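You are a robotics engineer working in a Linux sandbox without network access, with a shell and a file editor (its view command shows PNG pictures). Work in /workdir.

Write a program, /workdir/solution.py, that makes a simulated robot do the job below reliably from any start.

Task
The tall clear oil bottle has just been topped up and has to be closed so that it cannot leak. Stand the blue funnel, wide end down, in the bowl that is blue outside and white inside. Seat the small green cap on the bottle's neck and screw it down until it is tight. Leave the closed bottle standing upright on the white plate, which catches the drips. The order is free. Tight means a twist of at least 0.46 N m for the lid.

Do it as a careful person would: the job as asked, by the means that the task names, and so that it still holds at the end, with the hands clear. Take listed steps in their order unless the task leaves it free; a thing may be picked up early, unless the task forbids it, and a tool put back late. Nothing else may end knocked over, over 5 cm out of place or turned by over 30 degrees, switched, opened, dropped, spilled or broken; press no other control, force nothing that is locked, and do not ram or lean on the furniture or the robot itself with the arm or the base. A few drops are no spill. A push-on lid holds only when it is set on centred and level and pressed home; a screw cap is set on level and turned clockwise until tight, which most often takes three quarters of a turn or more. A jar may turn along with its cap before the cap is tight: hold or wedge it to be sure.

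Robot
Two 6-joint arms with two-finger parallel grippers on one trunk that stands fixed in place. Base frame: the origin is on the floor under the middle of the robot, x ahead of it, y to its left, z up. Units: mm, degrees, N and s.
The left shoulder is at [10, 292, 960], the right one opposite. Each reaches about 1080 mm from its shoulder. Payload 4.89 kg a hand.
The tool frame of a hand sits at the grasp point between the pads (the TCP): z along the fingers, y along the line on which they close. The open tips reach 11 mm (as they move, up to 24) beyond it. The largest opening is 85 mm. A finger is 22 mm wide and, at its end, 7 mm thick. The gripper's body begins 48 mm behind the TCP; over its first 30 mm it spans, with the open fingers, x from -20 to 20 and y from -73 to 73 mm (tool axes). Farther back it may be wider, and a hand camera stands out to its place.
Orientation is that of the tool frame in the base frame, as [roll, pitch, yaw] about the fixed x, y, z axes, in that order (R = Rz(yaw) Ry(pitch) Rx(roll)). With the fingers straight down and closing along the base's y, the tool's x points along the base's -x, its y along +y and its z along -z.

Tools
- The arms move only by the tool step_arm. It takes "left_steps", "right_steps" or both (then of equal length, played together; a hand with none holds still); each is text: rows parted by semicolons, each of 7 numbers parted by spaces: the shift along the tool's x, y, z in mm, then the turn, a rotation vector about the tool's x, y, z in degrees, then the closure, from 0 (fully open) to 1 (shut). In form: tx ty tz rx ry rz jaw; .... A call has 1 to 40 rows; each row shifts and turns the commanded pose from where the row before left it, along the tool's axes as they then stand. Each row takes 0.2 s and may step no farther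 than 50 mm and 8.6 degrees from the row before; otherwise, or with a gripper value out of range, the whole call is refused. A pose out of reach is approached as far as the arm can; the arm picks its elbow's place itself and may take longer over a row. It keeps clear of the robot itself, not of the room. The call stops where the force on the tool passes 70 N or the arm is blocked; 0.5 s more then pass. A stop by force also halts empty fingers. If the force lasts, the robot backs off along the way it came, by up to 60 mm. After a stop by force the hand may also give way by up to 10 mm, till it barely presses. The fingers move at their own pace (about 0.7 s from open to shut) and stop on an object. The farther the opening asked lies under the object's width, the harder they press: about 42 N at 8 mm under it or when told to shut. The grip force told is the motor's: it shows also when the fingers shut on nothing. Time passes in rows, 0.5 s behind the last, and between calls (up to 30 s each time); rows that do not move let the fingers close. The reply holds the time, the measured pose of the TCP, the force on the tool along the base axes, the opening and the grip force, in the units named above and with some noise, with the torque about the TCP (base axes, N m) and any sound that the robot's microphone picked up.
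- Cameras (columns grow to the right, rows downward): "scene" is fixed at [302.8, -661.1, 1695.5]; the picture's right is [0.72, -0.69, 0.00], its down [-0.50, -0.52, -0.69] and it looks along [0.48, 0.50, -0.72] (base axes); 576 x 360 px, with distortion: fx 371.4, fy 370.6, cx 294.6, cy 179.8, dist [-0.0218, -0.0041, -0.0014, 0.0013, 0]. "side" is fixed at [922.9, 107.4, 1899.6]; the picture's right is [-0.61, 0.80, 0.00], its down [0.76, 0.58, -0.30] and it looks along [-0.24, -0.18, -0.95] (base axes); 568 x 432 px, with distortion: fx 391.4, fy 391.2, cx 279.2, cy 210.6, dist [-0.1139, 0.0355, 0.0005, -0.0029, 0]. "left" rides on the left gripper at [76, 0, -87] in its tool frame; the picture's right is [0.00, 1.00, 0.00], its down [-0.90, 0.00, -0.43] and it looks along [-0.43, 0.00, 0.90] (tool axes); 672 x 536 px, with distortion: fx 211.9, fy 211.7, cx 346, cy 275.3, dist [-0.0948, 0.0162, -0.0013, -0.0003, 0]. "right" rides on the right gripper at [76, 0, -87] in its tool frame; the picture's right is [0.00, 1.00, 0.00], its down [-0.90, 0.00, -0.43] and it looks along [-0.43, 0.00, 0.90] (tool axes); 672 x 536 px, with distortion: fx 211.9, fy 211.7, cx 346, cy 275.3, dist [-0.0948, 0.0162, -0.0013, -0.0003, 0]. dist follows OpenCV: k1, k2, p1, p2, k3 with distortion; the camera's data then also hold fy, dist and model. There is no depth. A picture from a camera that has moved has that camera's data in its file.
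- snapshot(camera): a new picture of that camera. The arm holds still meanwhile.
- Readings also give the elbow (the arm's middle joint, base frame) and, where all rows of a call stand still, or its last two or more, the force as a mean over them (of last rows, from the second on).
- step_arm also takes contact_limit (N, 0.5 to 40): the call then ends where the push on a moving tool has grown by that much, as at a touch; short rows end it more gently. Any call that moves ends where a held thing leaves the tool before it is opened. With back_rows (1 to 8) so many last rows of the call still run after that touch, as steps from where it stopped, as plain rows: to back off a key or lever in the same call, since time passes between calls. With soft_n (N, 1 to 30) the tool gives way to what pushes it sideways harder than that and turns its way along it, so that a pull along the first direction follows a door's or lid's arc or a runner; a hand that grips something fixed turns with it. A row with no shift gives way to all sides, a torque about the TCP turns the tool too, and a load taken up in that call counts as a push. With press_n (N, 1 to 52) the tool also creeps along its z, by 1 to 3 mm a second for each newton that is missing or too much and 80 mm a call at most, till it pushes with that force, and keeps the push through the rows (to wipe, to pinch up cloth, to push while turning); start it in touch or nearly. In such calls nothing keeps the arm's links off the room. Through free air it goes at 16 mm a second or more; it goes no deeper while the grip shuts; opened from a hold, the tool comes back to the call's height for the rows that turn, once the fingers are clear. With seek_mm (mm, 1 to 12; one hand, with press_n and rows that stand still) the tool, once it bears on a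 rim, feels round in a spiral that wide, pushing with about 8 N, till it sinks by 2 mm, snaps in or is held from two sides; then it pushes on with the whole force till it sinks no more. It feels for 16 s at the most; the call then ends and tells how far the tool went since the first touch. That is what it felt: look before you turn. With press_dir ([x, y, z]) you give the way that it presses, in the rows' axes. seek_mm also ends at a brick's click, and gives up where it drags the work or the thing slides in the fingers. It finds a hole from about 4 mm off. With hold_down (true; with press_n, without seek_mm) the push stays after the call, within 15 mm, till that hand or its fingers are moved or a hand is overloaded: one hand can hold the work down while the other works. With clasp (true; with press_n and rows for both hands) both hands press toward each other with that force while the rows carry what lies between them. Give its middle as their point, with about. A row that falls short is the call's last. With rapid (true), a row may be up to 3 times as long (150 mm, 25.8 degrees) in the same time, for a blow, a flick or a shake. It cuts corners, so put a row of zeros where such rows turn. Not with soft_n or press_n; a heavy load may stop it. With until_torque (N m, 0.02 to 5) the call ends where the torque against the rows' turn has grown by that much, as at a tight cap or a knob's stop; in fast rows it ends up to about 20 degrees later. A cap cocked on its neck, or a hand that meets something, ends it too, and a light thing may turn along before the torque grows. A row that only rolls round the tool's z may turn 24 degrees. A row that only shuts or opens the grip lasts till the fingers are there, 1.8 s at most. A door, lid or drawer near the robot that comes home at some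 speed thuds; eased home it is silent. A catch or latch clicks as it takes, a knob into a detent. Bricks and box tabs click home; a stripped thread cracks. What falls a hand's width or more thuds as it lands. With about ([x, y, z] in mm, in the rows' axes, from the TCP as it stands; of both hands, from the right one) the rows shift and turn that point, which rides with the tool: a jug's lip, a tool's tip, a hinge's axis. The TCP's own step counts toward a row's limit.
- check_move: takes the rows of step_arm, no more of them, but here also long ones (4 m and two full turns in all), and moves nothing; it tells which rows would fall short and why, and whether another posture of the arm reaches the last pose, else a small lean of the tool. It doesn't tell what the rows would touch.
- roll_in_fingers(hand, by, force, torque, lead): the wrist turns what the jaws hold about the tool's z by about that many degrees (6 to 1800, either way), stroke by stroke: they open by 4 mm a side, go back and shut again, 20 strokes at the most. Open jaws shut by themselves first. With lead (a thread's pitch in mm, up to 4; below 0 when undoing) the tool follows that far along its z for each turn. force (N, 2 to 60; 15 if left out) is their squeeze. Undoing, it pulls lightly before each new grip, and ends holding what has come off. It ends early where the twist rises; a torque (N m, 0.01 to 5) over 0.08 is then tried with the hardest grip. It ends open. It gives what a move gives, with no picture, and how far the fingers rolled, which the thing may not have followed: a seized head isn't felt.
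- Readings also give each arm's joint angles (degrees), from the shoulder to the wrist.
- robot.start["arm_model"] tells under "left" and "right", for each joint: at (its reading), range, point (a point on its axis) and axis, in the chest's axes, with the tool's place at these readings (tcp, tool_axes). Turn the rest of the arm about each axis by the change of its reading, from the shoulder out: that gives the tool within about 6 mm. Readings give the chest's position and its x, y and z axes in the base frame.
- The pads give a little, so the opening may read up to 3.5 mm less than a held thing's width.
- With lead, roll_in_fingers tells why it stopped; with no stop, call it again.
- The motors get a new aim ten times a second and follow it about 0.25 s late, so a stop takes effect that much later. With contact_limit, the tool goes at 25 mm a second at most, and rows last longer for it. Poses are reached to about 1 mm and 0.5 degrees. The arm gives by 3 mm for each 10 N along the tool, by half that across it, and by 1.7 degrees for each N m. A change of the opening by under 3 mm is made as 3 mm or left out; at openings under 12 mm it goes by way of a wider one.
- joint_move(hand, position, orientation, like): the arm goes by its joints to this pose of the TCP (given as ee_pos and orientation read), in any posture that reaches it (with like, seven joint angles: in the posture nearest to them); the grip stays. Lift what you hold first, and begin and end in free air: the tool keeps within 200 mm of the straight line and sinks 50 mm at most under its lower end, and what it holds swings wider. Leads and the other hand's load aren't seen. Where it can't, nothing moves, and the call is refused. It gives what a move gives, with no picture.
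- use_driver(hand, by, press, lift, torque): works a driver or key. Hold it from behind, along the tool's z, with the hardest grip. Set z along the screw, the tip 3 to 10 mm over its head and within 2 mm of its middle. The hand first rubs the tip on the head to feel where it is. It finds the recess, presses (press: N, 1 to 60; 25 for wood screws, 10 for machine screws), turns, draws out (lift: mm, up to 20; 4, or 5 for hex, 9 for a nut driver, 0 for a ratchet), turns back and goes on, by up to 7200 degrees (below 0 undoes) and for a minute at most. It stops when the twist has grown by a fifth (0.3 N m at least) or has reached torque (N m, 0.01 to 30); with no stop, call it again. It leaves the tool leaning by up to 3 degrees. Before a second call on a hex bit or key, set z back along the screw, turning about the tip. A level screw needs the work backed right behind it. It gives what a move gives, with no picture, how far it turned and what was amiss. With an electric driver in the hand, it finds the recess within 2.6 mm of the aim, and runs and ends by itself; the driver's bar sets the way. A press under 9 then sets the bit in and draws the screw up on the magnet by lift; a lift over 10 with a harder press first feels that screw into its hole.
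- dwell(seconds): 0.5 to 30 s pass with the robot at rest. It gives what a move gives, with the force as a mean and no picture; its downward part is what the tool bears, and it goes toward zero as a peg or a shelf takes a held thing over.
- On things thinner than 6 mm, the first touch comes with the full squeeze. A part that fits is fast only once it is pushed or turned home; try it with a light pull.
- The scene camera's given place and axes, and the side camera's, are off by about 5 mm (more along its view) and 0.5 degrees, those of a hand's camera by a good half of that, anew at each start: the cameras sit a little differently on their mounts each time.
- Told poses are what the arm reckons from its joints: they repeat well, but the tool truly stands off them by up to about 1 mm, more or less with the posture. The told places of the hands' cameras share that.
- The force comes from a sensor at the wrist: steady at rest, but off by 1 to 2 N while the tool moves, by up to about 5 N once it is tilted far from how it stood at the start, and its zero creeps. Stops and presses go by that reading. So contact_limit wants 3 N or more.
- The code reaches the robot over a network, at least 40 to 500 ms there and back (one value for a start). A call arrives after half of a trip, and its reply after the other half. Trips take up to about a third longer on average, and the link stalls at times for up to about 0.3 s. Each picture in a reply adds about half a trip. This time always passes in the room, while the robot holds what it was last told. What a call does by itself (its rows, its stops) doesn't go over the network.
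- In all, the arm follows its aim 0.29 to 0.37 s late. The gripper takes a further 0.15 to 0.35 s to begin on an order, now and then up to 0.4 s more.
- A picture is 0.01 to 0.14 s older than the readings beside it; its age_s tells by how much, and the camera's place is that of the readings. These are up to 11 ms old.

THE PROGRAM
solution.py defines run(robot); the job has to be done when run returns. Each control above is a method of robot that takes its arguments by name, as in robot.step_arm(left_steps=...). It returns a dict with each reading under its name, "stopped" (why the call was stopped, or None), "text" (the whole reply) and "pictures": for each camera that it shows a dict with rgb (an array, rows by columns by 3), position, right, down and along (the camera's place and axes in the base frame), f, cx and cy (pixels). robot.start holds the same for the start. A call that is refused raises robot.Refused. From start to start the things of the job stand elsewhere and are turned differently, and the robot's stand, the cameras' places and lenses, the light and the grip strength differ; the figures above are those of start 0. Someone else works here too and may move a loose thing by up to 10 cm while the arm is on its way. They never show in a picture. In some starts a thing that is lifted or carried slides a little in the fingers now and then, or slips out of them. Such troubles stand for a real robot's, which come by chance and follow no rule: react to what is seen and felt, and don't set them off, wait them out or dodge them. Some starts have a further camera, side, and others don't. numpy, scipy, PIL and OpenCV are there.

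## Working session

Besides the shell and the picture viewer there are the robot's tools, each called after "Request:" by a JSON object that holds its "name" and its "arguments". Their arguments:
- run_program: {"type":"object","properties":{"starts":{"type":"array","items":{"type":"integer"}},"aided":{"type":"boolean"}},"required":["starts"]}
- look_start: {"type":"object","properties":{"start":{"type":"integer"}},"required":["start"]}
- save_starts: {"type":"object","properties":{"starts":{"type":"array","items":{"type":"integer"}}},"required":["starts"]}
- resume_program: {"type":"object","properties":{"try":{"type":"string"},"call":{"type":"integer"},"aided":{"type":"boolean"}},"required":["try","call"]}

Start 0 reads:
time: 0.0
left_ee_pos: [458.8, 119.6, 1185.5]
left_orientation: [180.0, 0.0, 180.0]
left_ft_force: [0.0, 0.0, 0.0]
left_wrist_torque: [0.0, 0.0, 0.0]
left_grip_width: 85.1
left_grasp_force: 0.0
left_joint angles: [21.4, -1.1, 0.0, 84.9, 83.7, 90.0, 21.4]
left_elbow: [50.0, 416.9, 1385.1]
right_ee_pos: [441.2, -174.4, 1236.4]
right_orientation: [180.0, 0.1, -180.0]
right_ft_force: [0.0, 0.0, 0.0]
right_wrist_torque: [0.0, 0.0, 0.0]
right_grip_width: 85.1
right_grasp_force: 0.0
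right_joint angles: [15.6, -6.4, 0.0, 82.3, 76.0, 90.0, 15.6]
right_elbow: [12.1, -426.2, 1382.1]
chest position: [0.0, 0.0, 959.9]
chest axes: [[1.0, 0.0, 0.0], [0.0, 1.0, 0.0], [0.0, 0.0, 1.0]]
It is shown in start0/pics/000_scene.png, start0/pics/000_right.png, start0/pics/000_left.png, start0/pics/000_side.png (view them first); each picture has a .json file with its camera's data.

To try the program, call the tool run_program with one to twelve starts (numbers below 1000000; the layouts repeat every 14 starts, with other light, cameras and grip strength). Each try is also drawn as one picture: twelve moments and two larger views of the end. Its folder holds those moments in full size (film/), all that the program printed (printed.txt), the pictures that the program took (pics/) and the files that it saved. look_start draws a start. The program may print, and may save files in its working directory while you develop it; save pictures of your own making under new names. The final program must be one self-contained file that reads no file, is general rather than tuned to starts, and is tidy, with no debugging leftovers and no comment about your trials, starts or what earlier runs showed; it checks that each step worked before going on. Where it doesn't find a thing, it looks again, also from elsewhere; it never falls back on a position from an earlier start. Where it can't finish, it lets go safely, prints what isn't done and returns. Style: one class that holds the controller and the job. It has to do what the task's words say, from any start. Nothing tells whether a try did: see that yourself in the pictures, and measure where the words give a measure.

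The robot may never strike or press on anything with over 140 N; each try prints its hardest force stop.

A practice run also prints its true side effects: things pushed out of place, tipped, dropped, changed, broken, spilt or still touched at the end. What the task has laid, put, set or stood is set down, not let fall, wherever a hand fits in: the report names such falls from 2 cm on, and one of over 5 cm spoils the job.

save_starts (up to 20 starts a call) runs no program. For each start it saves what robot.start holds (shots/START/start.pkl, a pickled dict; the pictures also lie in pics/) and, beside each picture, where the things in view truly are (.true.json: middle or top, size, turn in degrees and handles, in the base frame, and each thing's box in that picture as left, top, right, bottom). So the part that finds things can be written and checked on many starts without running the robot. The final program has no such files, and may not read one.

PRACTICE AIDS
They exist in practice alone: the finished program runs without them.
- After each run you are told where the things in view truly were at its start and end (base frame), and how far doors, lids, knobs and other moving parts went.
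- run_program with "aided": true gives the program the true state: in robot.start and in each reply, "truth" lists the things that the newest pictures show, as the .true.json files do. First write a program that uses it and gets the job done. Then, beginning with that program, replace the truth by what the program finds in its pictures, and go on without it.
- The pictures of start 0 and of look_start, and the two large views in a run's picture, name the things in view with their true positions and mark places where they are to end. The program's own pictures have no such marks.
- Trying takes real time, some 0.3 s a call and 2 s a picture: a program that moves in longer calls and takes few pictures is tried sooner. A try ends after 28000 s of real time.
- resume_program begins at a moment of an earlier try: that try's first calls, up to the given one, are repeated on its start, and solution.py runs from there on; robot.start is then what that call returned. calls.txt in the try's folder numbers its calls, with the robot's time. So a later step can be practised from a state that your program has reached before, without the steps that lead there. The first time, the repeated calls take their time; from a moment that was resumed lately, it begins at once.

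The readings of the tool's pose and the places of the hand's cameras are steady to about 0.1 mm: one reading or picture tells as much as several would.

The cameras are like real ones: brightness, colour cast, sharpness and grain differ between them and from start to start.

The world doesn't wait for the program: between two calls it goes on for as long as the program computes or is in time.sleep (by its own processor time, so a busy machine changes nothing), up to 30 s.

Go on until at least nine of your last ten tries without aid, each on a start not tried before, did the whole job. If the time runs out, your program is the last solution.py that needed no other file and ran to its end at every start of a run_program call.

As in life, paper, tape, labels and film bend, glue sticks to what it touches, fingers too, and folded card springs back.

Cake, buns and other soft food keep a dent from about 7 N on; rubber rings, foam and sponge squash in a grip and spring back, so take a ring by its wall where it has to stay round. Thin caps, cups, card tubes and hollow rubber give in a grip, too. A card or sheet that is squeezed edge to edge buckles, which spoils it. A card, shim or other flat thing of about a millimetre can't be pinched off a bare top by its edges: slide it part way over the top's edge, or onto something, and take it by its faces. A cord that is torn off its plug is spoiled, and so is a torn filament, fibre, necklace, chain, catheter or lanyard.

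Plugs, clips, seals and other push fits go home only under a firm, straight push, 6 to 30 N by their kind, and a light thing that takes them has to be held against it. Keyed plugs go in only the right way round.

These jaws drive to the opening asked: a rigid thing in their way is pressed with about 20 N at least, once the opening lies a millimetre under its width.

```bash
cd /workdir; ls -laR . | head -50; cat start0/pics/*.json
```

```text
.:
total 16
drwxr-xr-x  4 agent agent 4096 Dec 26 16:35 .
drwxr-xr-x 22 root  root  4096 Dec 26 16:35 ..
drwxr-xr-x  2 agent agent 4096 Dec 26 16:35 pics
drwxr-xr-x  3 agent agent 4096 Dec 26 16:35 start0

./pics:
total 8
drwxr-xr-x 2 agent agent 4096 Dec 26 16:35 .
drwxr-xr-x 4 agent agent 4096 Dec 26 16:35 ..

./start0:
total 12
drwxr-xr-x 3 agent agent 4096 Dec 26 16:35 .
drwxr-xr-x 4 agent agent 4096 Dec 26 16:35 ..
drwxr-xr-x 2 agent agent 4096 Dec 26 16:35 pics

./start0/pics:
total 1448
drwxr-xr-x 2 agent agent   4096 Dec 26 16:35 .
drwxr-xr-x 3 agent agent   4096 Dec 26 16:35 ..
-rw-r--r-- 1 agent agent    269 Jan  1  1970 000_left.json
-rw-r--r-- 1 agent agent 399045 Jan  1  1970 000_left.png
-rw-r--r-- 1 agent agent    275 Jan  1  1970 000_right.json
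-rw-r--r-- 1 agent agent 395533 Jan  1  1970 000_right.png
-rw-r--r-- 1 agent agent    277 Jan  1  1970 000_scene.json
-rw-r--r-- 1 agent agent 278291 Jan  1  1970 000_scene.png
-rw-r--r-- 1 agent agent    274 Jan  1  1970 000_side.json
-rw-r--r-- 1 agent agent 380597 Jan  1  1970 000_side.png
{"position": [382.0, 119.7, 1271.2], "right": [0.0025, 1.0, 0.0001], "down": [0.9028, -0.0023, 0.43], "along": [0.43, -0.001, -0.9029], "f": 211.9, "cx": 346.0, "cy": 275.3, "fy": 211.7, "dist": [-0.0948, 0.0162, -0.0013, -0.0003, 0], "model": "radial", "age_s": 0.071}{"position": [364.8, -172.9, 1322.8], "right": [0.0012, 1.0, 0.0003], "down": [0.9019, -0.0012, 0.4319], "along": [0.4319, -0.0002, -0.9019], "f": 211.9, "cx": 346.0, "cy": 275.3, "fy": 211.7, "dist": [-0.0948, 0.0162, -0.0013, -0.0003, 0], "model": "radial", "age_s": 0.094}{"position": [302.8, -661.1, 1695.5], "right": [0.7213, -0.6927, 0.0], "down": [-0.4988, -0.5195, -0.6938], "along": [0.4805, 0.5004, -0.7202], "f": 371.4, "cx": 294.6, "cy": 179.8, "fy": 370.6, "dist": [-0.0218, -0.0041, -0.0014, 0.0013, 0], "model": "radial", "age_s": 0.099}{"position": [922.9, 107.4, 1899.6], "right": [-0.6055, 0.7958, 0.0], "down": [0.7582, 0.5769, -0.3039], "along": [-0.2419, -0.184, -0.9527], "f": 391.4, "cx": 279.2, "cy": 210.6, "fy": 391.2, "dist": [-0.1139, 0.0355, 0.0005, -0.0029, 0], "model": "radial", "age_s": 0.084}
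```

View /workdir/start0/pics/000_scene.png

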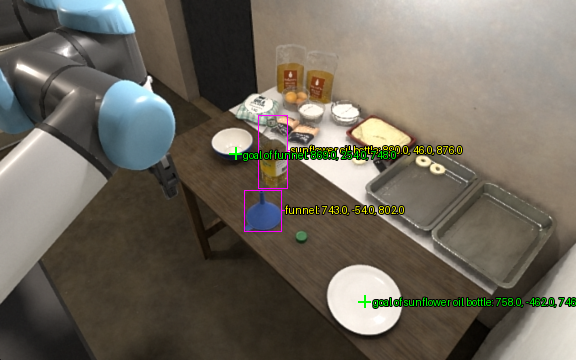

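View /workdir/start0/pics/000_right.png

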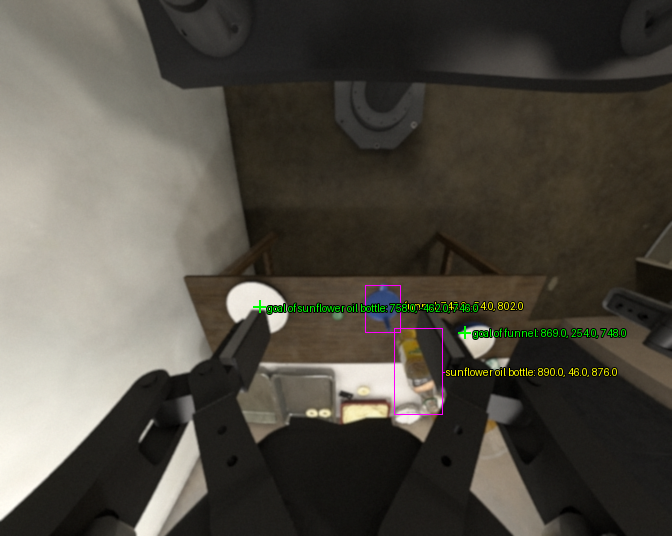

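View /workdir/start0/pics/000_left.png

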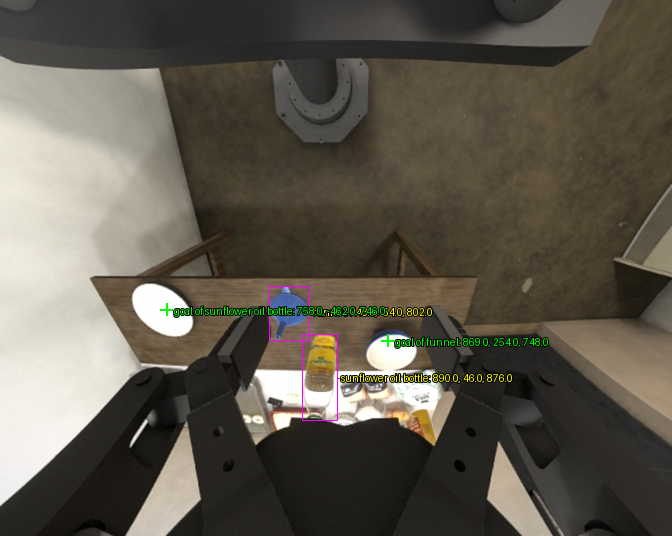

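View /workdir/start0/pics/000_side.png

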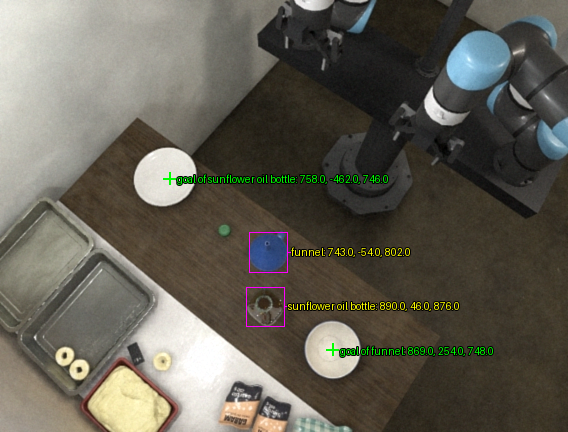

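Request:
{"name": "save_starts", "arguments": {"starts": [0,1,2,3,4,5,6,7,8,9,10,11,12,13]}}

```text
shots/0: start.pkl, pics/000_scene.true.json, pics/000_right.true.json, pics/000_left.true.json, pics/000_side.true.json
shots/1: start.pkl, pics/000_scene.true.json, pics/000_right.true.json, pics/000_left.true.json, pics/000_side.true.json
shots/2: start.pkl, pics/000_scene.true.json, pics/000_right.true.json, pics/000_left.true.json, pics/000_side.true.json
shots/3: start.pkl, pics/000_scene.true.json, pics/000_right.true.json, pics/000_left.true.json, pics/000_side.true.json
shots/4: start.pkl, pics/000_scene.true.json, pics/000_right.true.json, pics/000_left.true.json, pics/000_side.true.json
shots/5: start.pkl, pics/000_scene.true.json, pics/000_right.true.json, pics/000_left.true.json, pics/000_side.true.json
shots/6: start.pkl, pics/000_scene.true.json, pics/000_right.true.json, pics/000_left.true.json, pics/000_side.true.json
shots/7: start.pkl, pics/000_scene.true.json, pics/000_right.true.json, pics/000_left.true.json, pics/000_side.true.json
shots/8: start.pkl, pics/000_scene.true.json, pics/000_right.true.json, pics/000_left.true.json, pics/000_side.true.json
shots/9: start.pkl, pics/000_scene.true.json, pics/000_right.true.json, pics/000_left.true.json, pics/000_side.true.json
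shots/10: start.pkl, pics/000_scene.true.json, pics/000_right.true.json, pics/000_left.true.json, pics/000_side.true.json
shots/11: start.pkl, pics/000_scene.true.json, pics/000_right.true.json, pics/000_left.true.json, pics/000_side.true.json
shots/12: start.pkl, pics/000_scene.true.json, pics/000_right.true.json, pics/000_left.true.json, pics/000_side.true.json
shots/13: start.pkl, pics/000_scene.true.json, pics/000_right.true.json, pics/000_left.true.json, pics/000_side.true.json
```

```bash
cd /workdir; ls shots/0 shots/0/pics; cat shots/0/pics/*.true.json; echo; python3 -c "
import pickle
s=pickle.load(open('shots/0/start.pkl','rb'))
for k,v in s.items():
    if k=='pictures':
        for c,p in v.items(): print(c,{a:(b if a!='rgb' else b.shape) for a,b in p.items()})
    else: print(k,v)
"; nproc; free -g; python3 -V; pip list 2>/dev/null
```

```text
shots/0:
pics
start.pkl

shots/0/pics:
000_left.json
000_left.png
000_left.true.json
000_right.json
000_right.png
000_right.true.json
000_scene.json
000_scene.png
000_scene.true.json
000_side.json
000_side.png
000_side.true.json
{"time_s": 0.0, "things": [{"name": "funnel", "centre": [743.0, -54.0, 802.0], "size": [135.0, 115.0, 125.0], "yaw": -180.0, "tilt": 0, "foot_top_z": [740.0, 865.0], "box": [269, 286, 309, 340]}, {"name": "glaze bowl", "top": [869.0, 254.0, 748.0], "size": [54.0, 54.0], "yaw": -9.0}, {"name": "sunflower oil bottle", "centre": [890.0, 46.0, 876.0], "size": [80.0, 80.0, 273.0], "yaw": -94.0, "tilt": 0, "foot_top_z": [740.0, 1013.0], "box": [302, 334, 337, 420]}, {"name": "plate", "top": [758.0, -462.0, 746.0], "size": [117.0, 117.0], "yaw": 70.0}]}{"time_s": 0.0, "things": [{"name": "funnel", "centre": [743.0, -54.0, 802.0], "size": [135.0, 115.0, 125.0], "yaw": -180.0, "tilt": 0, "foot_top_z":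 [740.0, 865.0], "box": [365, 285, 400, 332]}, {"name": "glaze bowl", "top": [869.0, 254.0, 748.0], "size": [54.0, 54.0], "yaw": -9.0}, {"name": "sunflower oil bottle", "centre": [890.0, 46.0, 876.0], "size": [80.0, 80.0, 273.0], "yaw": -94.0, "tilt": 0, "foot_top_z": [740.0, 1013.0], "box": [394, 328, 442, 414]}, {"name": "plate", "top": [758.0, -462.0, 746.0], "size": [117.0, 117.0], "yaw": 70.0}]}{"time_s": 0.0, "things": [{"name": "funnel", "centre": [743.0, -54.0, 802.0], "size": [135.0, 115.0, 125.0], "yaw": -180.0, "tilt": 0, "foot_top_z": [740.0, 865.0], "box": [244, 190, 281, 231]}, {"name": "glaze bowl", "top": [869.0, 254.0, 748.0], "size": [54.0, 54.0], "yaw": -9.0}, {"name": "sunflower oil bottle", "centre": [890.0, 46.0, 876.0], "size": [80.0, 80.0, 273.0], "yaw": -94.0, "tilt": 0, "foot_top_z": [740.0, 1013.0], "box": [258, 115, 287, 188]}, {"name": "plate", "top": [758.0, -462.0, 746.0], "size": [117.0, 117.0], "yaw": 70.0}]}{"time_s": 0.0, "things": [{"name": "funnel", "centre": [743.0, -54.0, 802.0], "size": [135.0, 115.0, 125.0], "yaw": -180.0, "tilt": 0, "foot_top_z": [740.0, 865.0], "box": [249, 232, 287, 272]}, {"name": "glaze bowl", "top": [869.0, 254.0, 748.0], "size": [54.0, 54.0], "yaw": -9.0}, {"name": "sunflower oil bottle", "centre": [890.0, 46.0, 876.0], "size": [80.0, 80.0, 273.0], "yaw": -94.0, "tilt": 0, "foot_top_z": [740.0, 1013.0], "box": [246, 287, 284, 326]}, {"name": "plate", "top": [758.0, -462.0, 746.0], "size": [117.0, 117.0], "yaw": 70.0}]}
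stopped None
text time: 0.0
left_ee_pos: [458.8, 119.6, 1185.5]
left_orientation: [180.0, 0.0, 180.0]
left_ft_force: [0.0, 0.0, 0.0]
left_wrist_torque: [0.0, 0.0, 0.0]
left_grip_width: 85.1
left_grasp_force: 0.0
left_joint angles: [21.4, -1.1, 0.0, 84.9, 83.7, 90.0, 21.4]
left_elbow: [50.0, 416.9, 1385.1]
right_ee_pos: [441.2, -174.4, 1236.4]
right_orientation: [180.0, 0.1, -180.0]
right_ft_force: [0.0, 0.0, 0.0]
right_wrist_torque: [0.0, 0.0, 0.0]
right_grip_width: 85.1
right_grasp_force: 0.0
right_joint angles: [15.6, -6.4, 0.0, 82.3, 76.0, 90.0, 15.6]
right_elbow: [12.1, -426.2, 1382.1]
chest position: [0.0, 0.0, 959.9]
chest axes: [[1.0, 0.0, 0.0], [0.0, 1.0, 0.0], [0.0, 0.0, 1.0]]
time 0.0
left_ee_pos [458.8, 119.6, 1185.5]
left_orientation [180.0, 0.0, 180.0]
left_ft_force [0.0, 0.0, 0.0]
left_wrist_torque [0.0, 0.0, 0.0]
left_grip_width 85.1
left_grasp_force 0.0
left_joint angles [21.4, -1.1, 0.0, 84.9, 83.7, 90.0, 21.4]
left_elbow [50.0, 416.9, 1385.1]
right_ee_pos [441.2, -174.4, 1236.4]
right_orientation [180.0, 0.1, -180.0]
right_ft_force [0.0, 0.0, 0.0]
right_wrist_torque [0.0, 0.0, 0.0]
right_grip_width 85.1
right_grasp_force 0.0
right_joint angles [15.6, -6.4, 0.0, 82.3, 76.0, 90.0, 15.6]
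right_elbow [12.1, -426.2, 1382.1]
chest position [0.0, 0.0, 959.9]
chest axes [[1.0, 0.0, 0.0], [0.0, 1.0, 0.0], [0.0, 0.0, 1.0]]
scene {'position': array([ 302.8, -661.1, 1695.5]), 'right': array([ 0.7213, -0.6927,  0.    ]), 'down': array([-0.4988, -0.5195, -0.6938]), 'along': array([ 0.4805,  0.5004, -0.7202]), 'f': 371.4, 'cx': 294.6, 'cy': 179.8, 'fy': 370.6, 'dist': array([-0.0218, -0.0041, -0.0014,  0.0013,  0.    ]), 'model': 'radial', 'age_s': 0.099, 'rgb': (360, 576, 3)}
right {'position': array([ 364.8, -172.9, 1322.8]), 'right': array([1.2e-03, 1.0e+00, 3.0e-04]), 'down': array([ 0.9019, -0.0012,  0.4319]), 'along': array([ 4.319e-01, -2.000e-04, -9.019e-01]), 'f': 211.9, 'cx': 346.0, 'cy': 275.3, 'fy': 211.7, 'dist': array([-0.0948,  0.0162, -0.0013, -0.0003,  0.    ]), 'model': 'radial', 'age_s': 0.094, 'rgb': (536, 672, 3)}
left {'position': array([ 382. ,  119.7, 1271.2]), 'right': array([2.5e-03, 1.0e+00, 1.0e-04]), 'down': array([ 0.9028, -0.0023,  0.43  ]), 'along': array([ 0.43  , -0.001 , -0.9029]), 'f': 211.9, 'cx': 346.0, 'cy': 275.3, 'fy': 211.7, 'dist': array([-0.0948,  0.0162, -0.0013, -0.0003,  0.    ]), 'model': 'radial', 'age_s': 0.071, 'rgb': (536, 672, 3)}
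side {'position': array([ 922.9,  107.4, 1899.6]), 'right': array([-0.6055,  0.7958,  0.    ]), 'down': array([ 0.7582,  0.5769, -0.3039]), 'along': array([-0.2419, -0.184 , -0.9527]), 'f': 391.4, 'cx': 279.2, 'cy': 210.6, 'fy': 391.2, 'dist': array([-0.1139,  0.0355,  0.0005, -0.0029,  0.    ]), 'model': 'radial', 'age_s': 0.084, 'rgb': (432, 568, 3)}
arm_model {'left': {'at': [21.4, -1.15, 0.0, 84.89, 83.73, 89.98, 21.36], 'range': [[-170.0, 170.0], [-95.0, 112.0], [0.0, 0.0], [2.0, 164.0], [-66.0, 273.0], [-170.0, 170.0], [-175.0, 175.0]], 'point': [[60.0, 420.0, 0.0], [9.6, 291.5, 0.0], [9.6, 291.5, 0.0], [49.5, 416.6, 424.9], [412.3, 274.4, 467.7], [366.0, 156.2, 467.7], [459.0, 119.6, 367.7]], 'axis': [[0.0, 0.0, -1.0], [0.3649, 0.931, 0.0], [0.0, 0.0, 0.0], [0.3649, 0.931, 0.0], [-0.3649, -0.931, 0.0], [0.931, -0.3649, -0.0001], [0.0002, 0.0003, 1.0]], 'slides': [False, False, False, False, False, False, False], 'tcp': [459.0, 119.6, 225.6], 'tool_axes': [[-1.0, 0.0008, 0.0002], [0.0008, 1.0, -0.0003], [-0.0002, -0.0003, -1.0]]}, 'right': {'at': [15.59, -6.41, 0.0, 82.28, 75.98, 90.02, 15.56], 'range': [[-170.0, 170.0], [-95.0, 112.0], [0.0, 0.0], [2.0, 164.0], [-66.0, 273.0], [-170.0, 170.0], [-175.0, 175.0]], 'point': [[60.0, -420.0, 0.0], [22.9, -287.1, 0.0], [22.9, -287.1, 0.0], [12.4, -426.0, 422.3], [378.5, -323.9, 518.1], [344.4, -201.5, 518.1], [440.9, -174.6, 418.2]], 'axis': [[0.0, 0.0, 1.0], [-0.2687, 0.9632, 0.0], [0.0, 0.0, 0.0], [-0.2687, 0.9632, 0.0], [0.2687, -0.9632, 0.0], [-0.9632, -0.2687, -0.002], [0.002, 0.0002, -1.0]], 'slides': [False, False, False, False, False, False, False], 'tcp': [441.2, -174.6, 276.2], 'tool_axes': [[-1.0, -0.0004, -0.002], [-0.0004, 1.0, 0.0002], [0.002, 0.0002, -1.0]]}}
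2
               total        used        free      shared  buff/cache   available
Mem:               3           0           3           0           0           3
Swap:              0           0           0
Python 3.13.15
```

```bash
cd /workdir; mkdir -p dev; cat > dev/mont.py <<'E'
import pickle,cv2,numpy as np,json
ims=[]
for i in range(14):
    s=pickle.load(open(f'shots/{i}/start.pkl','rb'))
    print(i,list(s['pictures']),s['left_ee_pos'],s['right_ee_pos'],s['chest position'], s['pictures']['scene']['position'],s['pictures']['scene']['rgb'].shape,s['pictures']['left']['rgb'].shape, s['pictures']['left']['f'])
    im=s['pictures']['scene']['rgb'][:,:,::-1].copy()
    im=cv2.resize(im,(576,360))
    cv2.putText(im,str(i),(5,25),0,1,(0,255,255),2)
    ims.append(im)
ims.append(ims[0]*0);ims.append(ims[0]*0)
cv2.imwrite('pics/m1.png',np.vstack([np.hstack(ims[i:i+3]) for i in (0,3,6)]))
cv2.imwrite('pics/m2.png',np.vstack([np.hstack(ims[i:i+3]) for i in (9,12)]))
E
python3 dev/mont.py
```

```text
0 ['scene', 'right', 'left', 'side'] [458.8, 119.6, 1185.5] [441.2, -174.4, 1236.4] [0.0, 0.0, 959.9] [ 302.8 -661.1 1695.5] (360, 576, 3) (536, 672, 3) 211.9
1 ['scene', 'right', 'left', 'side'] [448.1, 155.5, 1243.3] [586.0, -231.9, 1153.9] [0.2, 0.0, 959.9] [1033.7  492.7 1703.9] (360, 576, 3) (536, 672, 3) 211.9
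2 ['scene', 'right', 'left', 'side'] [519.6, 210.0, 1211.4] [441.5, -173.0, 1245.0] [-0.0, 0.1, 960.1] [1180.  -572.  1644.6] (360, 576, 3) (536, 672, 3) 211.9
3 ['scene', 'right', 'left', 'side'] [526.9, 193.1, 1199.1] [532.6, -175.2, 1150.3] [-0.0, 0.0, 960.0] [ 486.7 -608.6 1814.6] (360, 576, 3) (536, 672, 3) 211.9
4 ['scene', 'right', 'left', 'side'] [521.7, 204.8, 1203.8] [511.3, -229.1, 1144.4] [-0.1, -0.1, 960.0] [  -2.8  -27.9 1514. ] (360, 576, 3) (536, 672, 3) 211.9
5 ['scene', 'right', 'left', 'side'] [522.0, 203.6, 1203.3] [580.6, -348.2, 1194.4] [0.1, -0.1, 960.0] [1240.8  352.3 1796.5] (360, 576, 3) (536, 672, 3) 211.9
6 ['scene', 'right', 'left', 'side'] [495.2, 262.5, 1160.1] [447.7, -156.8, 1226.6] [0.3, -0.1, 960.1] [ 477.8 -587.8 1778.9] (360, 576, 3) (536, 672, 3) 211.9
7 ['scene', 'right', 'left', 'side'] [580.7, 298.5, 1148.5] [532.3, -277.2, 1187.4] [-0.0, 0.0, 959.9] [1381.8  949.7 1755.4] (360, 576, 3) (536, 672, 3) 211.9
8 ['scene', 'right', 'left', 'side'] [508.9, 234.6, 1209.3] [553.1, -227.7, 1162.8] [0.2, 0.0, 959.9] [ 654.8  748.5 1723.8] (360, 576, 3) (536, 672, 3) 211.9
9 ['scene', 'right', 'left', 'side'] [461.8, 108.2, 1189.3] [467.8, -381.7, 1248.6] [0.0, -0.1, 960.1] [  73.7  856.4 1745.5] (360, 576, 3) (536, 672, 3) 211.9
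10 ['scene', 'right', 'left', 'side'] [521.7, 204.5, 1173.8] [510.8, -229.2, 1182.2] [-0.1, 0.0, 959.9] [1084.1  702.2 1531.5] (360, 576, 3) (536, 672, 3) 211.9
11 ['scene', 'right', 'left', 'side'] [442.5, 170.0, 1245.4] [507.6, -238.6, 1215.1] [-0.0, -0.1, 959.9] [1122.4 -472.8 1837.8] (360, 576, 3) (536, 672, 3) 211.9
12 ['scene', 'right', 'left', 'side'] [455.5, 133.0, 1193.9] [443.5, -168.5, 1235.3] [-0.1, 0.1, 960.0] [   5.     9.3 1523.1] (360, 576, 3) (536, 672, 3) 211.9
13 ['scene', 'right', 'left', 'side'] [530.0, 182.8, 1159.6] [482.9, -285.4, 1208.4] [0.1, 0.2, 960.0] [ 772.8 -672.1 1717.2] (360, 576, 3) (536, 672, 3) 211.9
```

View /workdir/pics/m1.png

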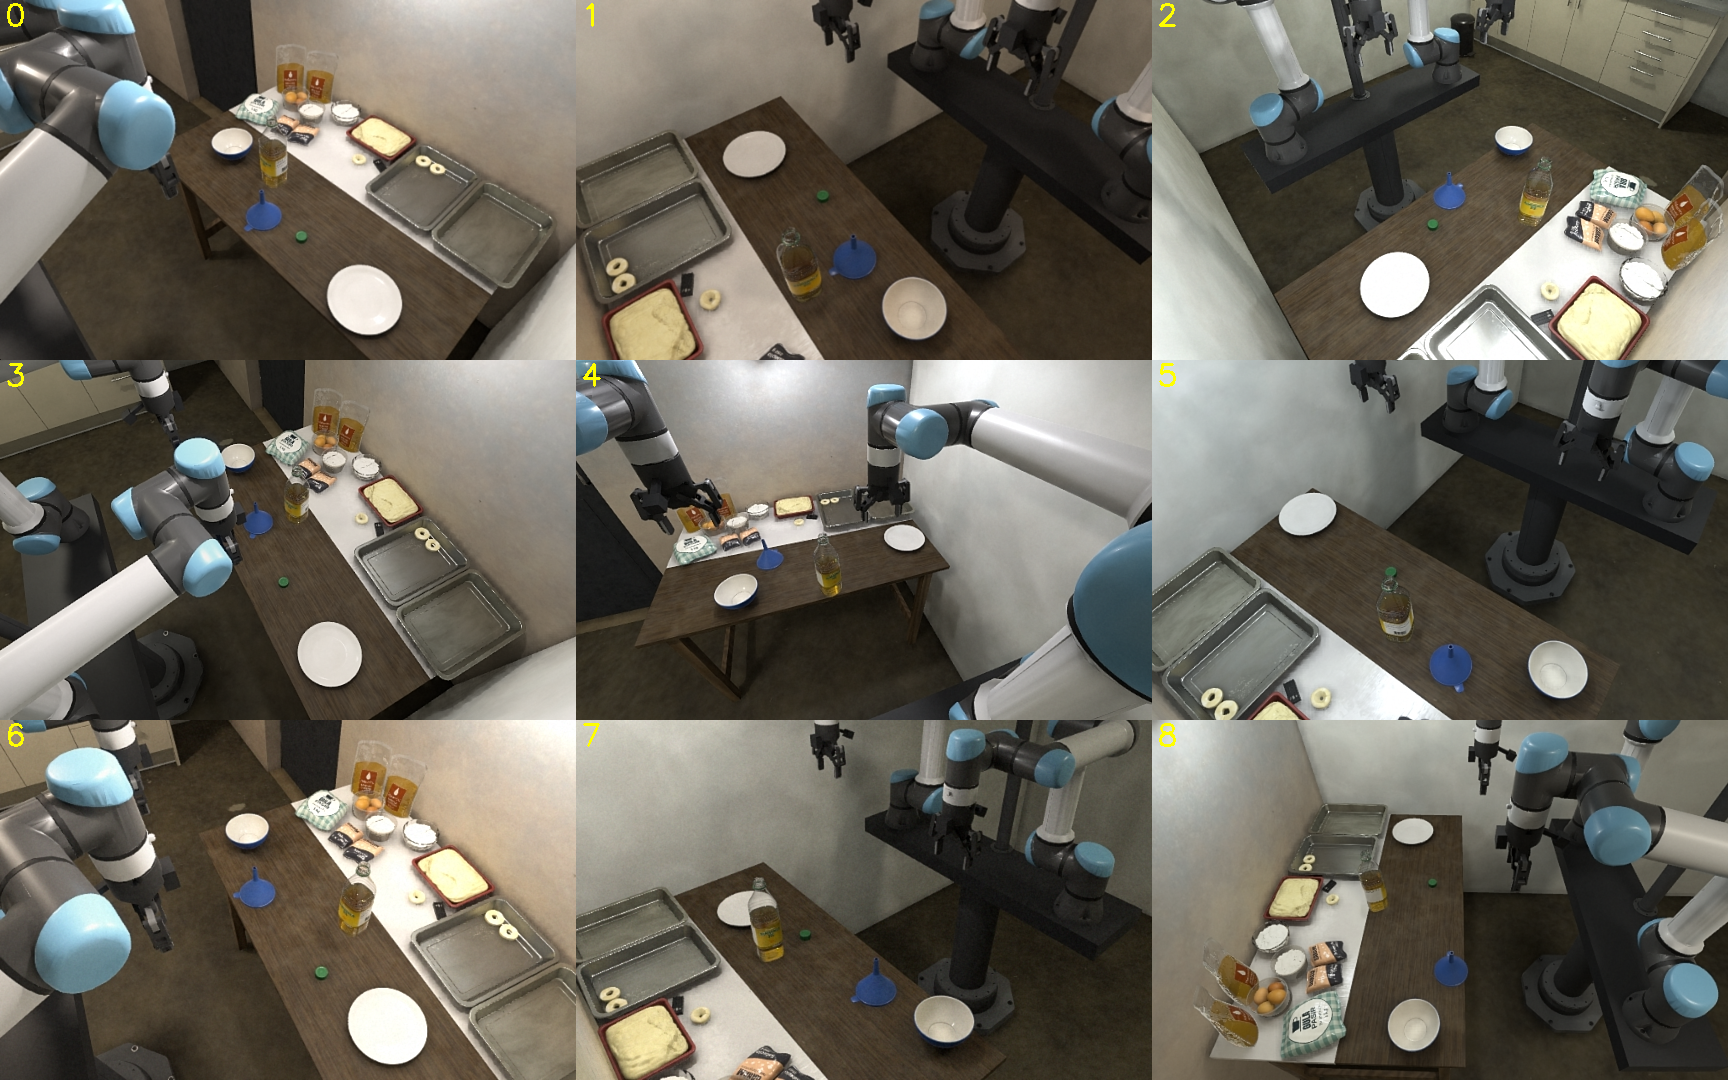

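View /workdir/pics/m2.png

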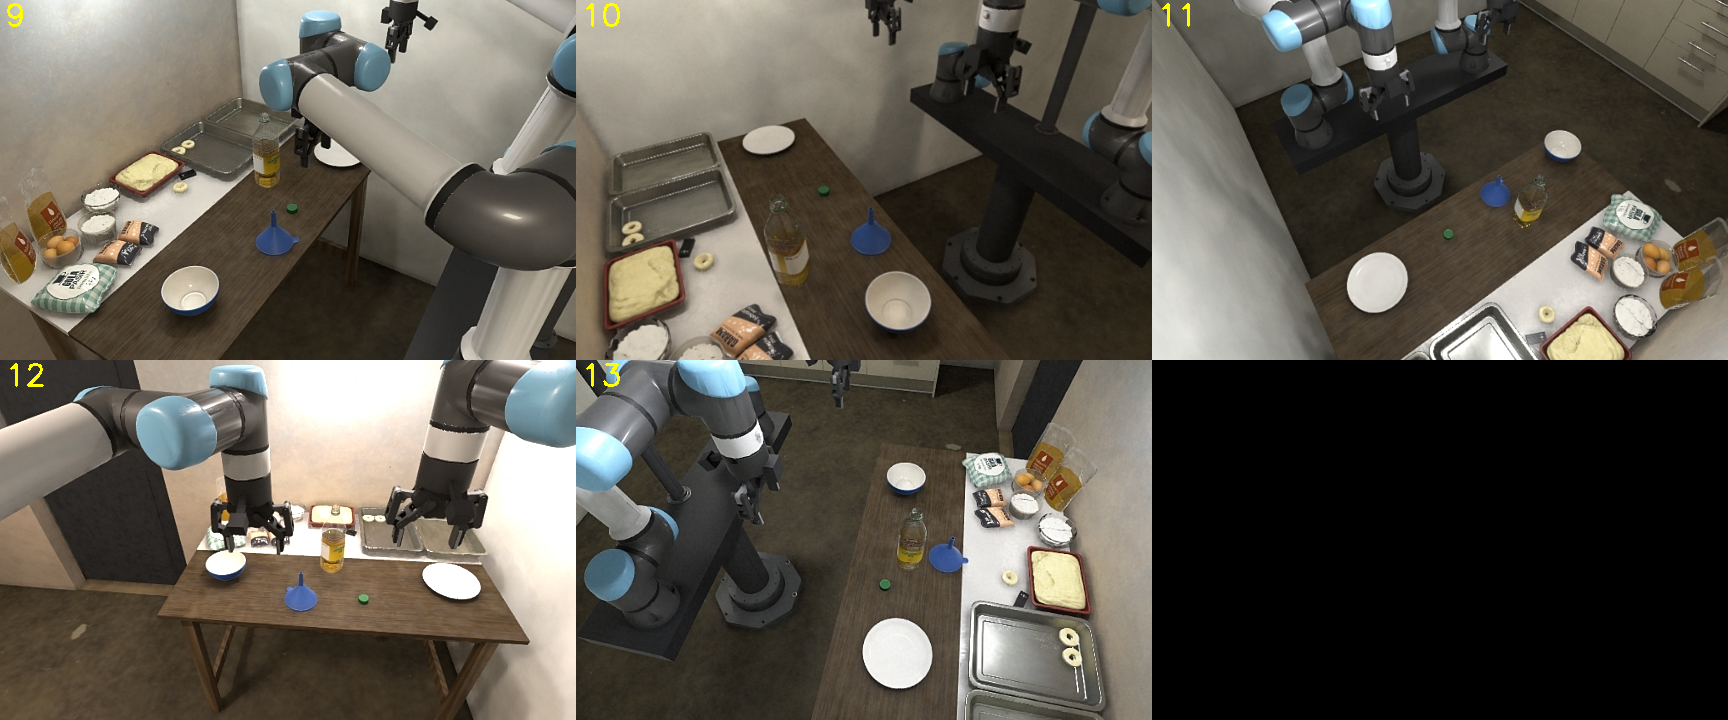

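```bash
cd /workdir; python3 -c "
import json,glob
for i in range(14):
    seen={}
    for f in sorted(glob.glob(f'shots/{i}/pics/*.true.json')):
        for t in json.load(open(f))['things']:
            t.pop('box',None); seen[t['name']]=t
    print(i)
    for t in seen.values(): print('   ',t)
"
```

```text
0
    {'name': 'funnel', 'centre': [743.0, -54.0, 802.0], 'size': [135.0, 115.0, 125.0], 'yaw': -180.0, 'tilt': 0, 'foot_top_z': [740.0, 865.0]}
    {'name': 'glaze bowl', 'top': [869.0, 254.0, 748.0], 'size': [54.0, 54.0], 'yaw': -9.0}
    {'name': 'sunflower oil bottle', 'centre': [890.0, 46.0, 876.0], 'size': [80.0, 80.0, 273.0], 'yaw': -94.0, 'tilt': 0, 'foot_top_z': [740.0, 1013.0]}
    {'name': 'plate', 'top': [758.0, -462.0, 746.0], 'size': [117.0, 117.0], 'yaw': 70.0}
1
    {'name': 'funnel', 'centre': [783.0, 73.0, 802.0], 'size': [135.0, 115.0, 125.0], 'yaw': -5.0, 'tilt': 0, 'foot_top_z': [740.0, 865.0]}
    {'name': 'glaze bowl', 'top': [751.0, 285.0, 748.0], 'size': [54.0, 54.0], 'yaw': -165.0}
    {'name': 'sunflower oil bottle', 'centre': [919.0, 63.0, 876.0], 'size': [80.0, 80.0, 273.0], 'yaw': 170.0, 'tilt': 0, 'foot_top_z': [740.0, 1013.0]}
    {'name': 'plate', 'top': [817.0, -424.0, 746.0], 'size': [117.0, 117.0], 'yaw': 56.0}
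    {'name': 'lid', 'centre': [730.0, -150.0, 749.0], 'size': [37.0, 37.0, 18.0], 'yaw': -90.0, 'tilt': 0, 'foot_top_z': [740.0, 758.0]}
2
    {'name': 'funnel', 'centre': [620.0, -63.0, 802.0], 'size': [135.0, 115.0, 125.0], 'yaw': 102.0, 'tilt': 0, 'foot_top_z': [740.0, 865.0]}
    {'name': 'glaze bowl', 'top': [608.0, 287.0, 748.0], 'size': [54.0, 54.0], 'yaw': 175.0}
    {'name': 'sunflower oil bottle', 'centre': [872.0, 70.0, 876.0], 'size': [80.0, 80.0, 273.0], 'yaw': 32.0, 'tilt': 0, 'foot_top_z': [740.0, 1013.0]}
    {'name': 'plate', 'top': [766.0, -416.0, 746.0], 'size': [117.0, 117.0], 'yaw': -21.0}
3
    {'name': 'funnel', 'centre': [706.0, 126.0, 802.0], 'size': [135.0, 115.0, 125.0], 'yaw': -135.0, 'tilt': 0, 'foot_top_z': [740.0, 865.0]}
    {'name': 'glaze bowl', 'top': [769.0, 452.0, 748.0], 'size': [54.0, 54.0], 'yaw': 136.0}
    {'name': 'sunflower oil bottle', 'centre': [862.0, 87.0, 876.0], 'size': [80.0, 80.0, 273.0], 'yaw': -70.0, 'tilt': 0, 'foot_top_z': [740.0, 1013.0]}
    {'name': 'plate', 'top': [694.0, -437.0, 746.0], 'size': [117.0, 117.0], 'yaw': -138.0}
    {'name': 'lid', 'centre': [680.0, -150.0, 749.0], 'size': [37.0, 37.0, 18.0], 'yaw': -90.0, 'tilt': 0, 'foot_top_z': [740.0, 758.0]}
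4
    {'name': 'funnel', 'centre': [889.0, 150.0, 802.0], 'size': [135.0, 115.0, 125.0], 'yaw': -20.0, 'tilt': 0, 'foot_top_z': [740.0, 865.0]}
    {'name': 'glaze bowl', 'top': [690.0, 261.0, 748.0], 'size': [54.0, 54.0], 'yaw': -121.0}
    {'name': 'sunflower oil bottle', 'centre': [640.0, -75.0, 876.0], 'size': [80.0, 80.0, 273.0], 'yaw': -68.0, 'tilt': 0, 'foot_top_z': [740.0, 1013.0]}
    {'name': 'plate', 'top': [828.0, -480.0, 746.0], 'size': [117.0, 117.0], 'yaw': -125.0}
5
    {'name': 'funnel', 'centre': [920.0, 130.0, 802.0], 'size': [135.0, 115.0, 125.0], 'yaw': 55.0, 'tilt': 0, 'foot_top_z': [740.0, 865.0]}
    {'name': 'glaze bowl', 'top': [787.0, 363.0, 748.0], 'size': [54.0, 54.0], 'yaw': -119.0}
    {'name': 'sunflower oil bottle', 'centre': [915.0, -54.0, 876.0], 'size': [80.0, 80.0, 273.0], 'yaw': 23.0, 'tilt': 0, 'foot_top_z': [740.0, 1013.0]}
    {'name': 'plate', 'top': [760.0, -599.0, 746.0], 'size': [117.0, 117.0], 'yaw': -115.0}
6
    {'name': 'funnel', 'centre': [725.0, 198.0, 802.0], 'size': [135.0, 115.0, 125.0], 'yaw': 159.0, 'tilt': 0, 'foot_top_z': [740.0, 865.0]}
    {'name': 'glaze bowl', 'top': [799.0, 424.0, 748.0], 'size': [54.0, 54.0], 'yaw': 125.0}
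    {'name': 'sunflower oil bottle', 'centre': [943.0, -47.0, 876.0], 'size': [80.0, 80.0, 273.0], 'yaw': -80.0, 'tilt': 0, 'foot_top_z': [740.0, 1013.0]}
    {'name': 'plate', 'top': [859.0, -355.0, 746.0], 'size': [117.0, 117.0], 'yaw': -150.0}
7
    {'name': 'funnel', 'centre': [768.0, 224.0, 802.0], 'size': [135.0, 115.0, 125.0], 'yaw': -12.0, 'tilt': 0, 'foot_top_z': [740.0, 865.0]}
    {'name': 'glaze bowl', 'top': [727.0, 451.0, 748.0], 'size': [54.0, 54.0], 'yaw': 75.0}
    {'name': 'sunflower oil bottle', 'centre': [906.0, -106.0, 876.0], 'size': [80.0, 80.0, 273.0], 'yaw': 170.0, 'tilt': 0, 'foot_top_z': [740.0, 1013.0]}
    {'name': 'plate', 'top': [859.0, -340.0, 746.0], 'size': [117.0, 117.0], 'yaw': -17.0}
    {'name': 'cereal bowl', 'centre': [727.0, 451.0, 774.0], 'size': [150.0, 148.0, 68.0], 'yaw': 75.0, 'tilt': 0, 'foot_top_z': [740.0, 808.0]}
8
    {'name': 'funnel', 'centre': [647.0, 241.0, 802.0], 'size': [135.0, 115.0, 125.0], 'yaw': -86.0, 'tilt': 0, 'foot_top_z': [740.0, 865.0]}
    {'name': 'glaze bowl', 'top': [751.0, 453.0, 748.0], 'size': [54.0, 54.0], 'yaw': -107.0}
    {'name': 'sunflower oil bottle', 'centre': [945.0, -39.0, 876.0], 'size': [80.0, 80.0, 273.0], 'yaw': -66.0, 'tilt': 0, 'foot_top_z': [740.0, 1013.0]}
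    {'name': 'plate', 'top': [844.0, -489.0, 746.0], 'size': [117.0, 117.0], 'yaw': 88.0}
9
    {'name': 'funnel', 'centre': [641.0, 0.0, 802.0], 'size': [135.0, 115.0, 125.0], 'yaw': -140.0, 'tilt': 0, 'foot_top_z': [740.0, 865.0]}
    {'name': 'glaze bowl', 'top': [710.0, 314.0, 748.0], 'size': [54.0, 54.0], 'yaw': 143.0}
    {'name': 'sunflower oil bottle', 'centre': [842.0, -247.0, 876.0], 'size': [80.0, 80.0, 273.0], 'yaw': -98.0, 'tilt': 0, 'foot_top_z': [740.0, 1013.0]}
    {'name': 'plate', 'top': [691.0, -528.0, 746.0], 'size': [117.0, 117.0], 'yaw': -170.0}
10
    {'name': 'funnel', 'centre': [740.0, 95.0, 802.0], 'size': [135.0, 115.0, 125.0], 'yaw': -127.0, 'tilt': 0, 'foot_top_z': [740.0, 865.0]}
    {'name': 'glaze bowl', 'top': [808.0, 336.0, 748.0], 'size': [54.0, 54.0], 'yaw': -55.0}
    {'name': 'sunflower oil bottle', 'centre': [980.0, 108.0, 876.0], 'size': [80.0, 80.0, 273.0], 'yaw': -43.0, 'tilt': 0, 'foot_top_z': [740.0, 1013.0]}
    {'name': 'plate', 'top': [845.0, -532.0, 746.0], 'size': [117.0, 117.0], 'yaw': -138.0}
11
    {'name': 'funnel', 'centre': [686.0, 58.0, 802.0], 'size': [135.0, 115.0, 125.0], 'yaw': 122.0, 'tilt': 0, 'foot_top_z': [740.0, 865.0]}
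    {'name': 'glaze bowl', 'top': [688.0, 398.0, 748.0], 'size': [54.0, 54.0], 'yaw': 29.0}
    {'name': 'sunflower oil bottle', 'centre': [832.0, 72.0, 876.0], 'size': [80.0, 80.0, 273.0], 'yaw': 76.0, 'tilt': 0, 'foot_top_z': [740.0, 1013.0]}
    {'name': 'plate', 'top': [738.0, -491.0, 746.0], 'size': [117.0, 117.0], 'yaw': 125.0}
12
    {'name': 'funnel', 'centre': [775.0, 76.0, 802.0], 'size': [135.0, 115.0, 125.0], 'yaw': 43.0, 'tilt': 0, 'foot_top_z': [740.0, 865.0]}
    {'name': 'glaze bowl', 'top': [872.0, 363.0, 748.0], 'size': [54.0, 54.0], 'yaw': 163.0}
    {'name': 'sunflower oil bottle', 'centre': [962.0, -38.0, 876.0], 'size': [80.0, 80.0, 273.0], 'yaw': -47.0, 'tilt': 0, 'foot_top_z': [740.0, 1013.0]}
    {'name': 'plate', 'top': [899.0, -481.0, 746.0], 'size': [117.0, 117.0], 'yaw': -9.0}
13
    {'name': 'funnel', 'centre': [929.0, -58.0, 802.0], 'size': [135.0, 115.0, 125.0], 'yaw': 3.0, 'tilt': 0, 'foot_top_z': [740.0, 865.0]}
    {'name': 'glaze bowl', 'top': [739.0, 243.0, 748.0], 'size': [54.0, 54.0], 'yaw': -140.0}
    {'name': 'sunflower oil bottle', 'centre': [793.0, -92.0, 876.0], 'size': [80.0, 80.0, 273.0], 'yaw': 6.0, 'tilt': 0, 'foot_top_z': [740.0, 1013.0]}
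    {'name': 'plate', 'top': [799.0, -407.0, 746.0], 'size': [117.0, 117.0], 'yaw': -176.0}
    {'name': 'cereal bowl', 'centre': [739.0, 243.0, 774.0], 'size': [150.0, 148.0, 68.0], 'yaw': -140.0, 'tilt': 0, 'foot_top_z': [740.0, 808.0]}
```

```bash
cd /workdir; cat > dev/kin.py <<'E'
import numpy as np, pickle
from scipy.spatial.transform import Rotation as Rot
class Arm:
    def __init__(s, model, chest):
        idx=[0,1,3,4,5,6]
        s.at=np.array(model['at'])[idx]; s.rng=np.array(model['range'])[idx]
        s.pt=np.array(model['point'])[idx]+chest; ax=np.array(model['axis'])[idx]; s.ax=ax/np.linalg.norm(ax,axis=1)[:,None]
        s.p0=np.array(model['tcp'])+chest; s.R0=Rot.from_matrix(np.array(model['tool_axes']).T).as_matrix()
    def fk(s,q):
        R=np.eye(3); t=np.zeros(3); pts=[];axs=[]
        for i in range(6):
            pts.append(R@s.pt[i]+t); axs.append(R@s.ax[i])
            Ri=Rot.from_rotvec(s.ax[i]*np.radians(q[i]-s.at[i])).as_matrix()
            t=t+R@(s.pt[i]-Ri@s.pt[i]); R=R@Ri
        return R@s.p0+t,R@s.R0,np.array(pts),np.array(axs)
    def ik(s,p,R,q,n=60):
        q=np.array(q,float)
        for _ in range(n):
            pp,RR,pts,axs=s.fk(q)
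            e=np.r_[p-pp,300*Rot.from_matrix(R@RR.T).as_rotvec()]
            if np.linalg.norm(e)<0.2: return q
            J=np.vstack([np.cross(axs,pp-pts).T,300*axs.T])
            d=np.degrees(J.T@np.linalg.solve(J@J.T+25*np.eye(6),e))
            d*=min(1,20/np.abs(d).max())
            q=np.clip(q+d,s.rng[:,0],s.rng[:,1])
        return None
def tool(heading,pitch,cam_up):
    """heading: azimuth of fingers; pitch: degrees below horizontal"""
    h,p=np.radians([heading,pitch])
    z=np.array([np.cos(h)*np.cos(p),np.sin(h)*np.cos(p),-np.sin(p)])
    y=np.array([-np.sin(h),np.cos(h),0])*(-1 if cam_up else 1)
    return np.c_[np.cross(y,z),y,z]
if __name__=='__main__':
    np.set_printoptions(precision=0,suppress=True,linewidth=200)
    s=pickle.load(open('shots/0/start.pkl','rb'))
    L=Arm(s['arm_model']['left'],np.array(s['chest position']));Rr=Arm(s['arm_model']['right'],np.array(s['chest position']))
    rng=np.random.default_rng(0)
    def allik(A,p,R):
        out=[]
        for k in range(25):
            q=A.ik(np.array(p,float),R,rng.uniform(A.rng[:,0],A.rng[:,1])*0.6+A.at*0.4)
            if q is not None and not any(np.abs(q-o).max()<3 for o in out): out.append(q)
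        return out
    for p,h in (((980,108,870),-15),((980,108,870),-40),((680,0,870),-30),((680,0,870),-60),((680,0,870),-90),((842,-247,870),-40)):
        for pitch in (0,20):
          for up in (0,1):
            for q in allik(L,p,tool(h,pitch,up)):
                pts=L.fk(q)[2]
                print(p,h,pitch,up,q,pts[2],pts[3],pts[4],pts[5])
E
python3 dev/kin.py
```

```text
(980, 108, 870) -15 0 0 [  9.  81.  49. 221.  84.   0.] [ 473.  345. 1025.] [767. 296. 770.] [746. 171. 770.] [843. 145. 870.]
(980, 108, 870) -15 0 1 [  9.  62.  57.  29. -84.   0.] [ 429.  352. 1160.] [767. 296. 970.] [746. 171. 970.] [843. 145. 870.]
(980, 108, 870) -15 20 0 [ 10.  69.  61. 200.  85.  -2.] [ 451.  347. 1110.] [747. 298. 859.] [726. 173. 859.] [851. 143. 919.]
(980, 108, 870) -15 20 1 [ 10.  65.  38.  -7. -85.  -2.] [ 439.  349. 1138.] [ 815.  286. 1047.] [ 794.  161. 1047.] [851. 143. 919.]
(980, 108, 870) -40 0 0 [  2.  84.  42. 216.  52.   0.] [ 482.  400. 1002.] [798. 391. 770.] [795. 264. 770.] [871. 199. 870.]
(980, 108, 870) -40 0 1 [  2.  65.  51.  26. -52.   0.] [ 445.  401. 1139.] [798. 390. 970.] [794. 264. 970.] [871. 199. 870.]
(980, 108, 870) -40 20 0 [  2.  70.  57. 193.  55. -15.] [ 460.  396. 1102.] [769. 383. 862.] [764. 256. 862.] [878. 194. 919.]
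(980, 108, 870) -40 20 1 [  2.  70.  57. 193.  55. 165.] [ 460.  396. 1102.] [770. 383. 862.] [764. 256. 862.] [878. 194. 919.]
(980, 108, 870) -40 20 1 [  2.  72.  25. -18. -55. -15.] [ 464.  396. 1090.] [ 853.  379. 1044.] [ 847.  252. 1044.] [878. 194. 919.]
(680, 0, 870) -30 0 0 [ 21.  64. 100. 254.  81.   0.] [ 414.  278. 1147.] [515. 240. 770.] [470. 121. 770.] [557.  71. 870.]
(680, 0, 870) -30 0 1 [ 21.  39. 106.  55. -81.   0.] [ 306.  319. 1292.] [515. 240. 970.] [470. 121. 970.] [557.  71. 870.]
(680, 0, 870) -30 20 0 [ 21.  51. 108. 229.  82.  -3.] [ 367.  294. 1226.] [496. 245. 859.] [451. 126. 859.] [564.  67. 919.]
(680, 0, 870) -30 20 1 [ 21.  35.  96.  21. -82.  -3.] [ 287.  325. 1307.] [ 561.  220. 1047.] [ 515.  101. 1047.] [564.  67. 919.]
(680, 0, 870) -60 0 0 [  9.  65.  94. 249.  39.   0.] [ 441.  356. 1137.] [578. 335. 770.] [559. 210. 770.] [609. 123. 870.]
(680, 0, 870) -60 0 1 [  9.  42. 100.  52. -39.   0.] [ 338.  371. 1278.] [578. 335. 970.] [559. 210. 970.] [609. 123. 870.]
(680, 0, 870) -60 20 0 [ 10.  41.  87.   8. -44. 158.] [ 332.  366. 1282.] [ 636.  314. 1040.] [ 615.  189. 1040.] [613. 116. 919.]
(680, 0, 870) -60 20 0 [ 10.  51. 105. 217.  44. -22.] [ 386.  357. 1226.] [539. 331. 866.] [518. 205. 866.] [613. 116. 919.]
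(680, 0, 870) -60 20 1 [ 10.  51. 105. 217.  44. 158.] [ 386.  357. 1226.] [539. 331. 866.] [518. 205. 866.] [613. 116. 919.]
(680, 0, 870) -60 20 1 [ 10.  41.  87.   8. -44. -22.] [ 332.  366. 1282.] [ 636.  314. 1040.] [ 615.  189. 1040.] [613. 116. 919.]
(680, 0, 870) -90 0 0 [  4.  72.  73. 235.   4.   0.] [ 463.  385. 1090.] [689. 369. 770.] [680. 242. 770.] [680. 142. 870.]
(680, 0, 870) -90 0 1 [ 4. 52. 79. 40. -4. -0.] [ 391.  390. 1224.] [689. 369. 970.] [680. 242. 970.] [680. 142. 870.]
(680, 0, 870) -90 20 0 [  5.  47.  98. 159.  21. -75.] [ 370.  384. 1248.] [595. 363. 928.] [584. 237. 928.] [680. 134. 919.]
(680, 0, 870) -90 20 0 [  5.  63.  53. -50. -21. 105.] [ 438.  378. 1150.] [788. 345. 978.] [776. 218. 978.] [680. 134. 919.]
(680, 0, 870) -90 20 1 [  5.  47.  97. 159.  21. 105.] [ 370.  384. 1248.] [595. 363. 928.] [584. 237. 928.] [680. 134. 919.]
(680, 0, 870) -90 20 1 [  5.  63.  53. -50. -21. -75.] [ 438.  378. 1150.] [788. 345. 978.] [776. 218. 978.] [680. 134. 919.]
(842, -247, 870) -40 0 0 [ 31.  92.  25. 207.  81.   0.] [421. 197. 948.] [721.  18. 770.] [656. -91. 770.] [ 733. -156.  870.]
(842, -247, 870) -40 0 1 [ 31.  71.  37.  19. -81.   0.] [ 402.  208. 1096.] [721.  18. 970.] [656. -91. 970.] [ 733. -156.  870.]
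(842, -247, 870) -40 20 0 [ 31.  77.  43. 190.  82.  -3.] [ 412.  201. 1054.] [703.  26. 859.] [638. -83. 859.] [ 740. -161.  919.]
```

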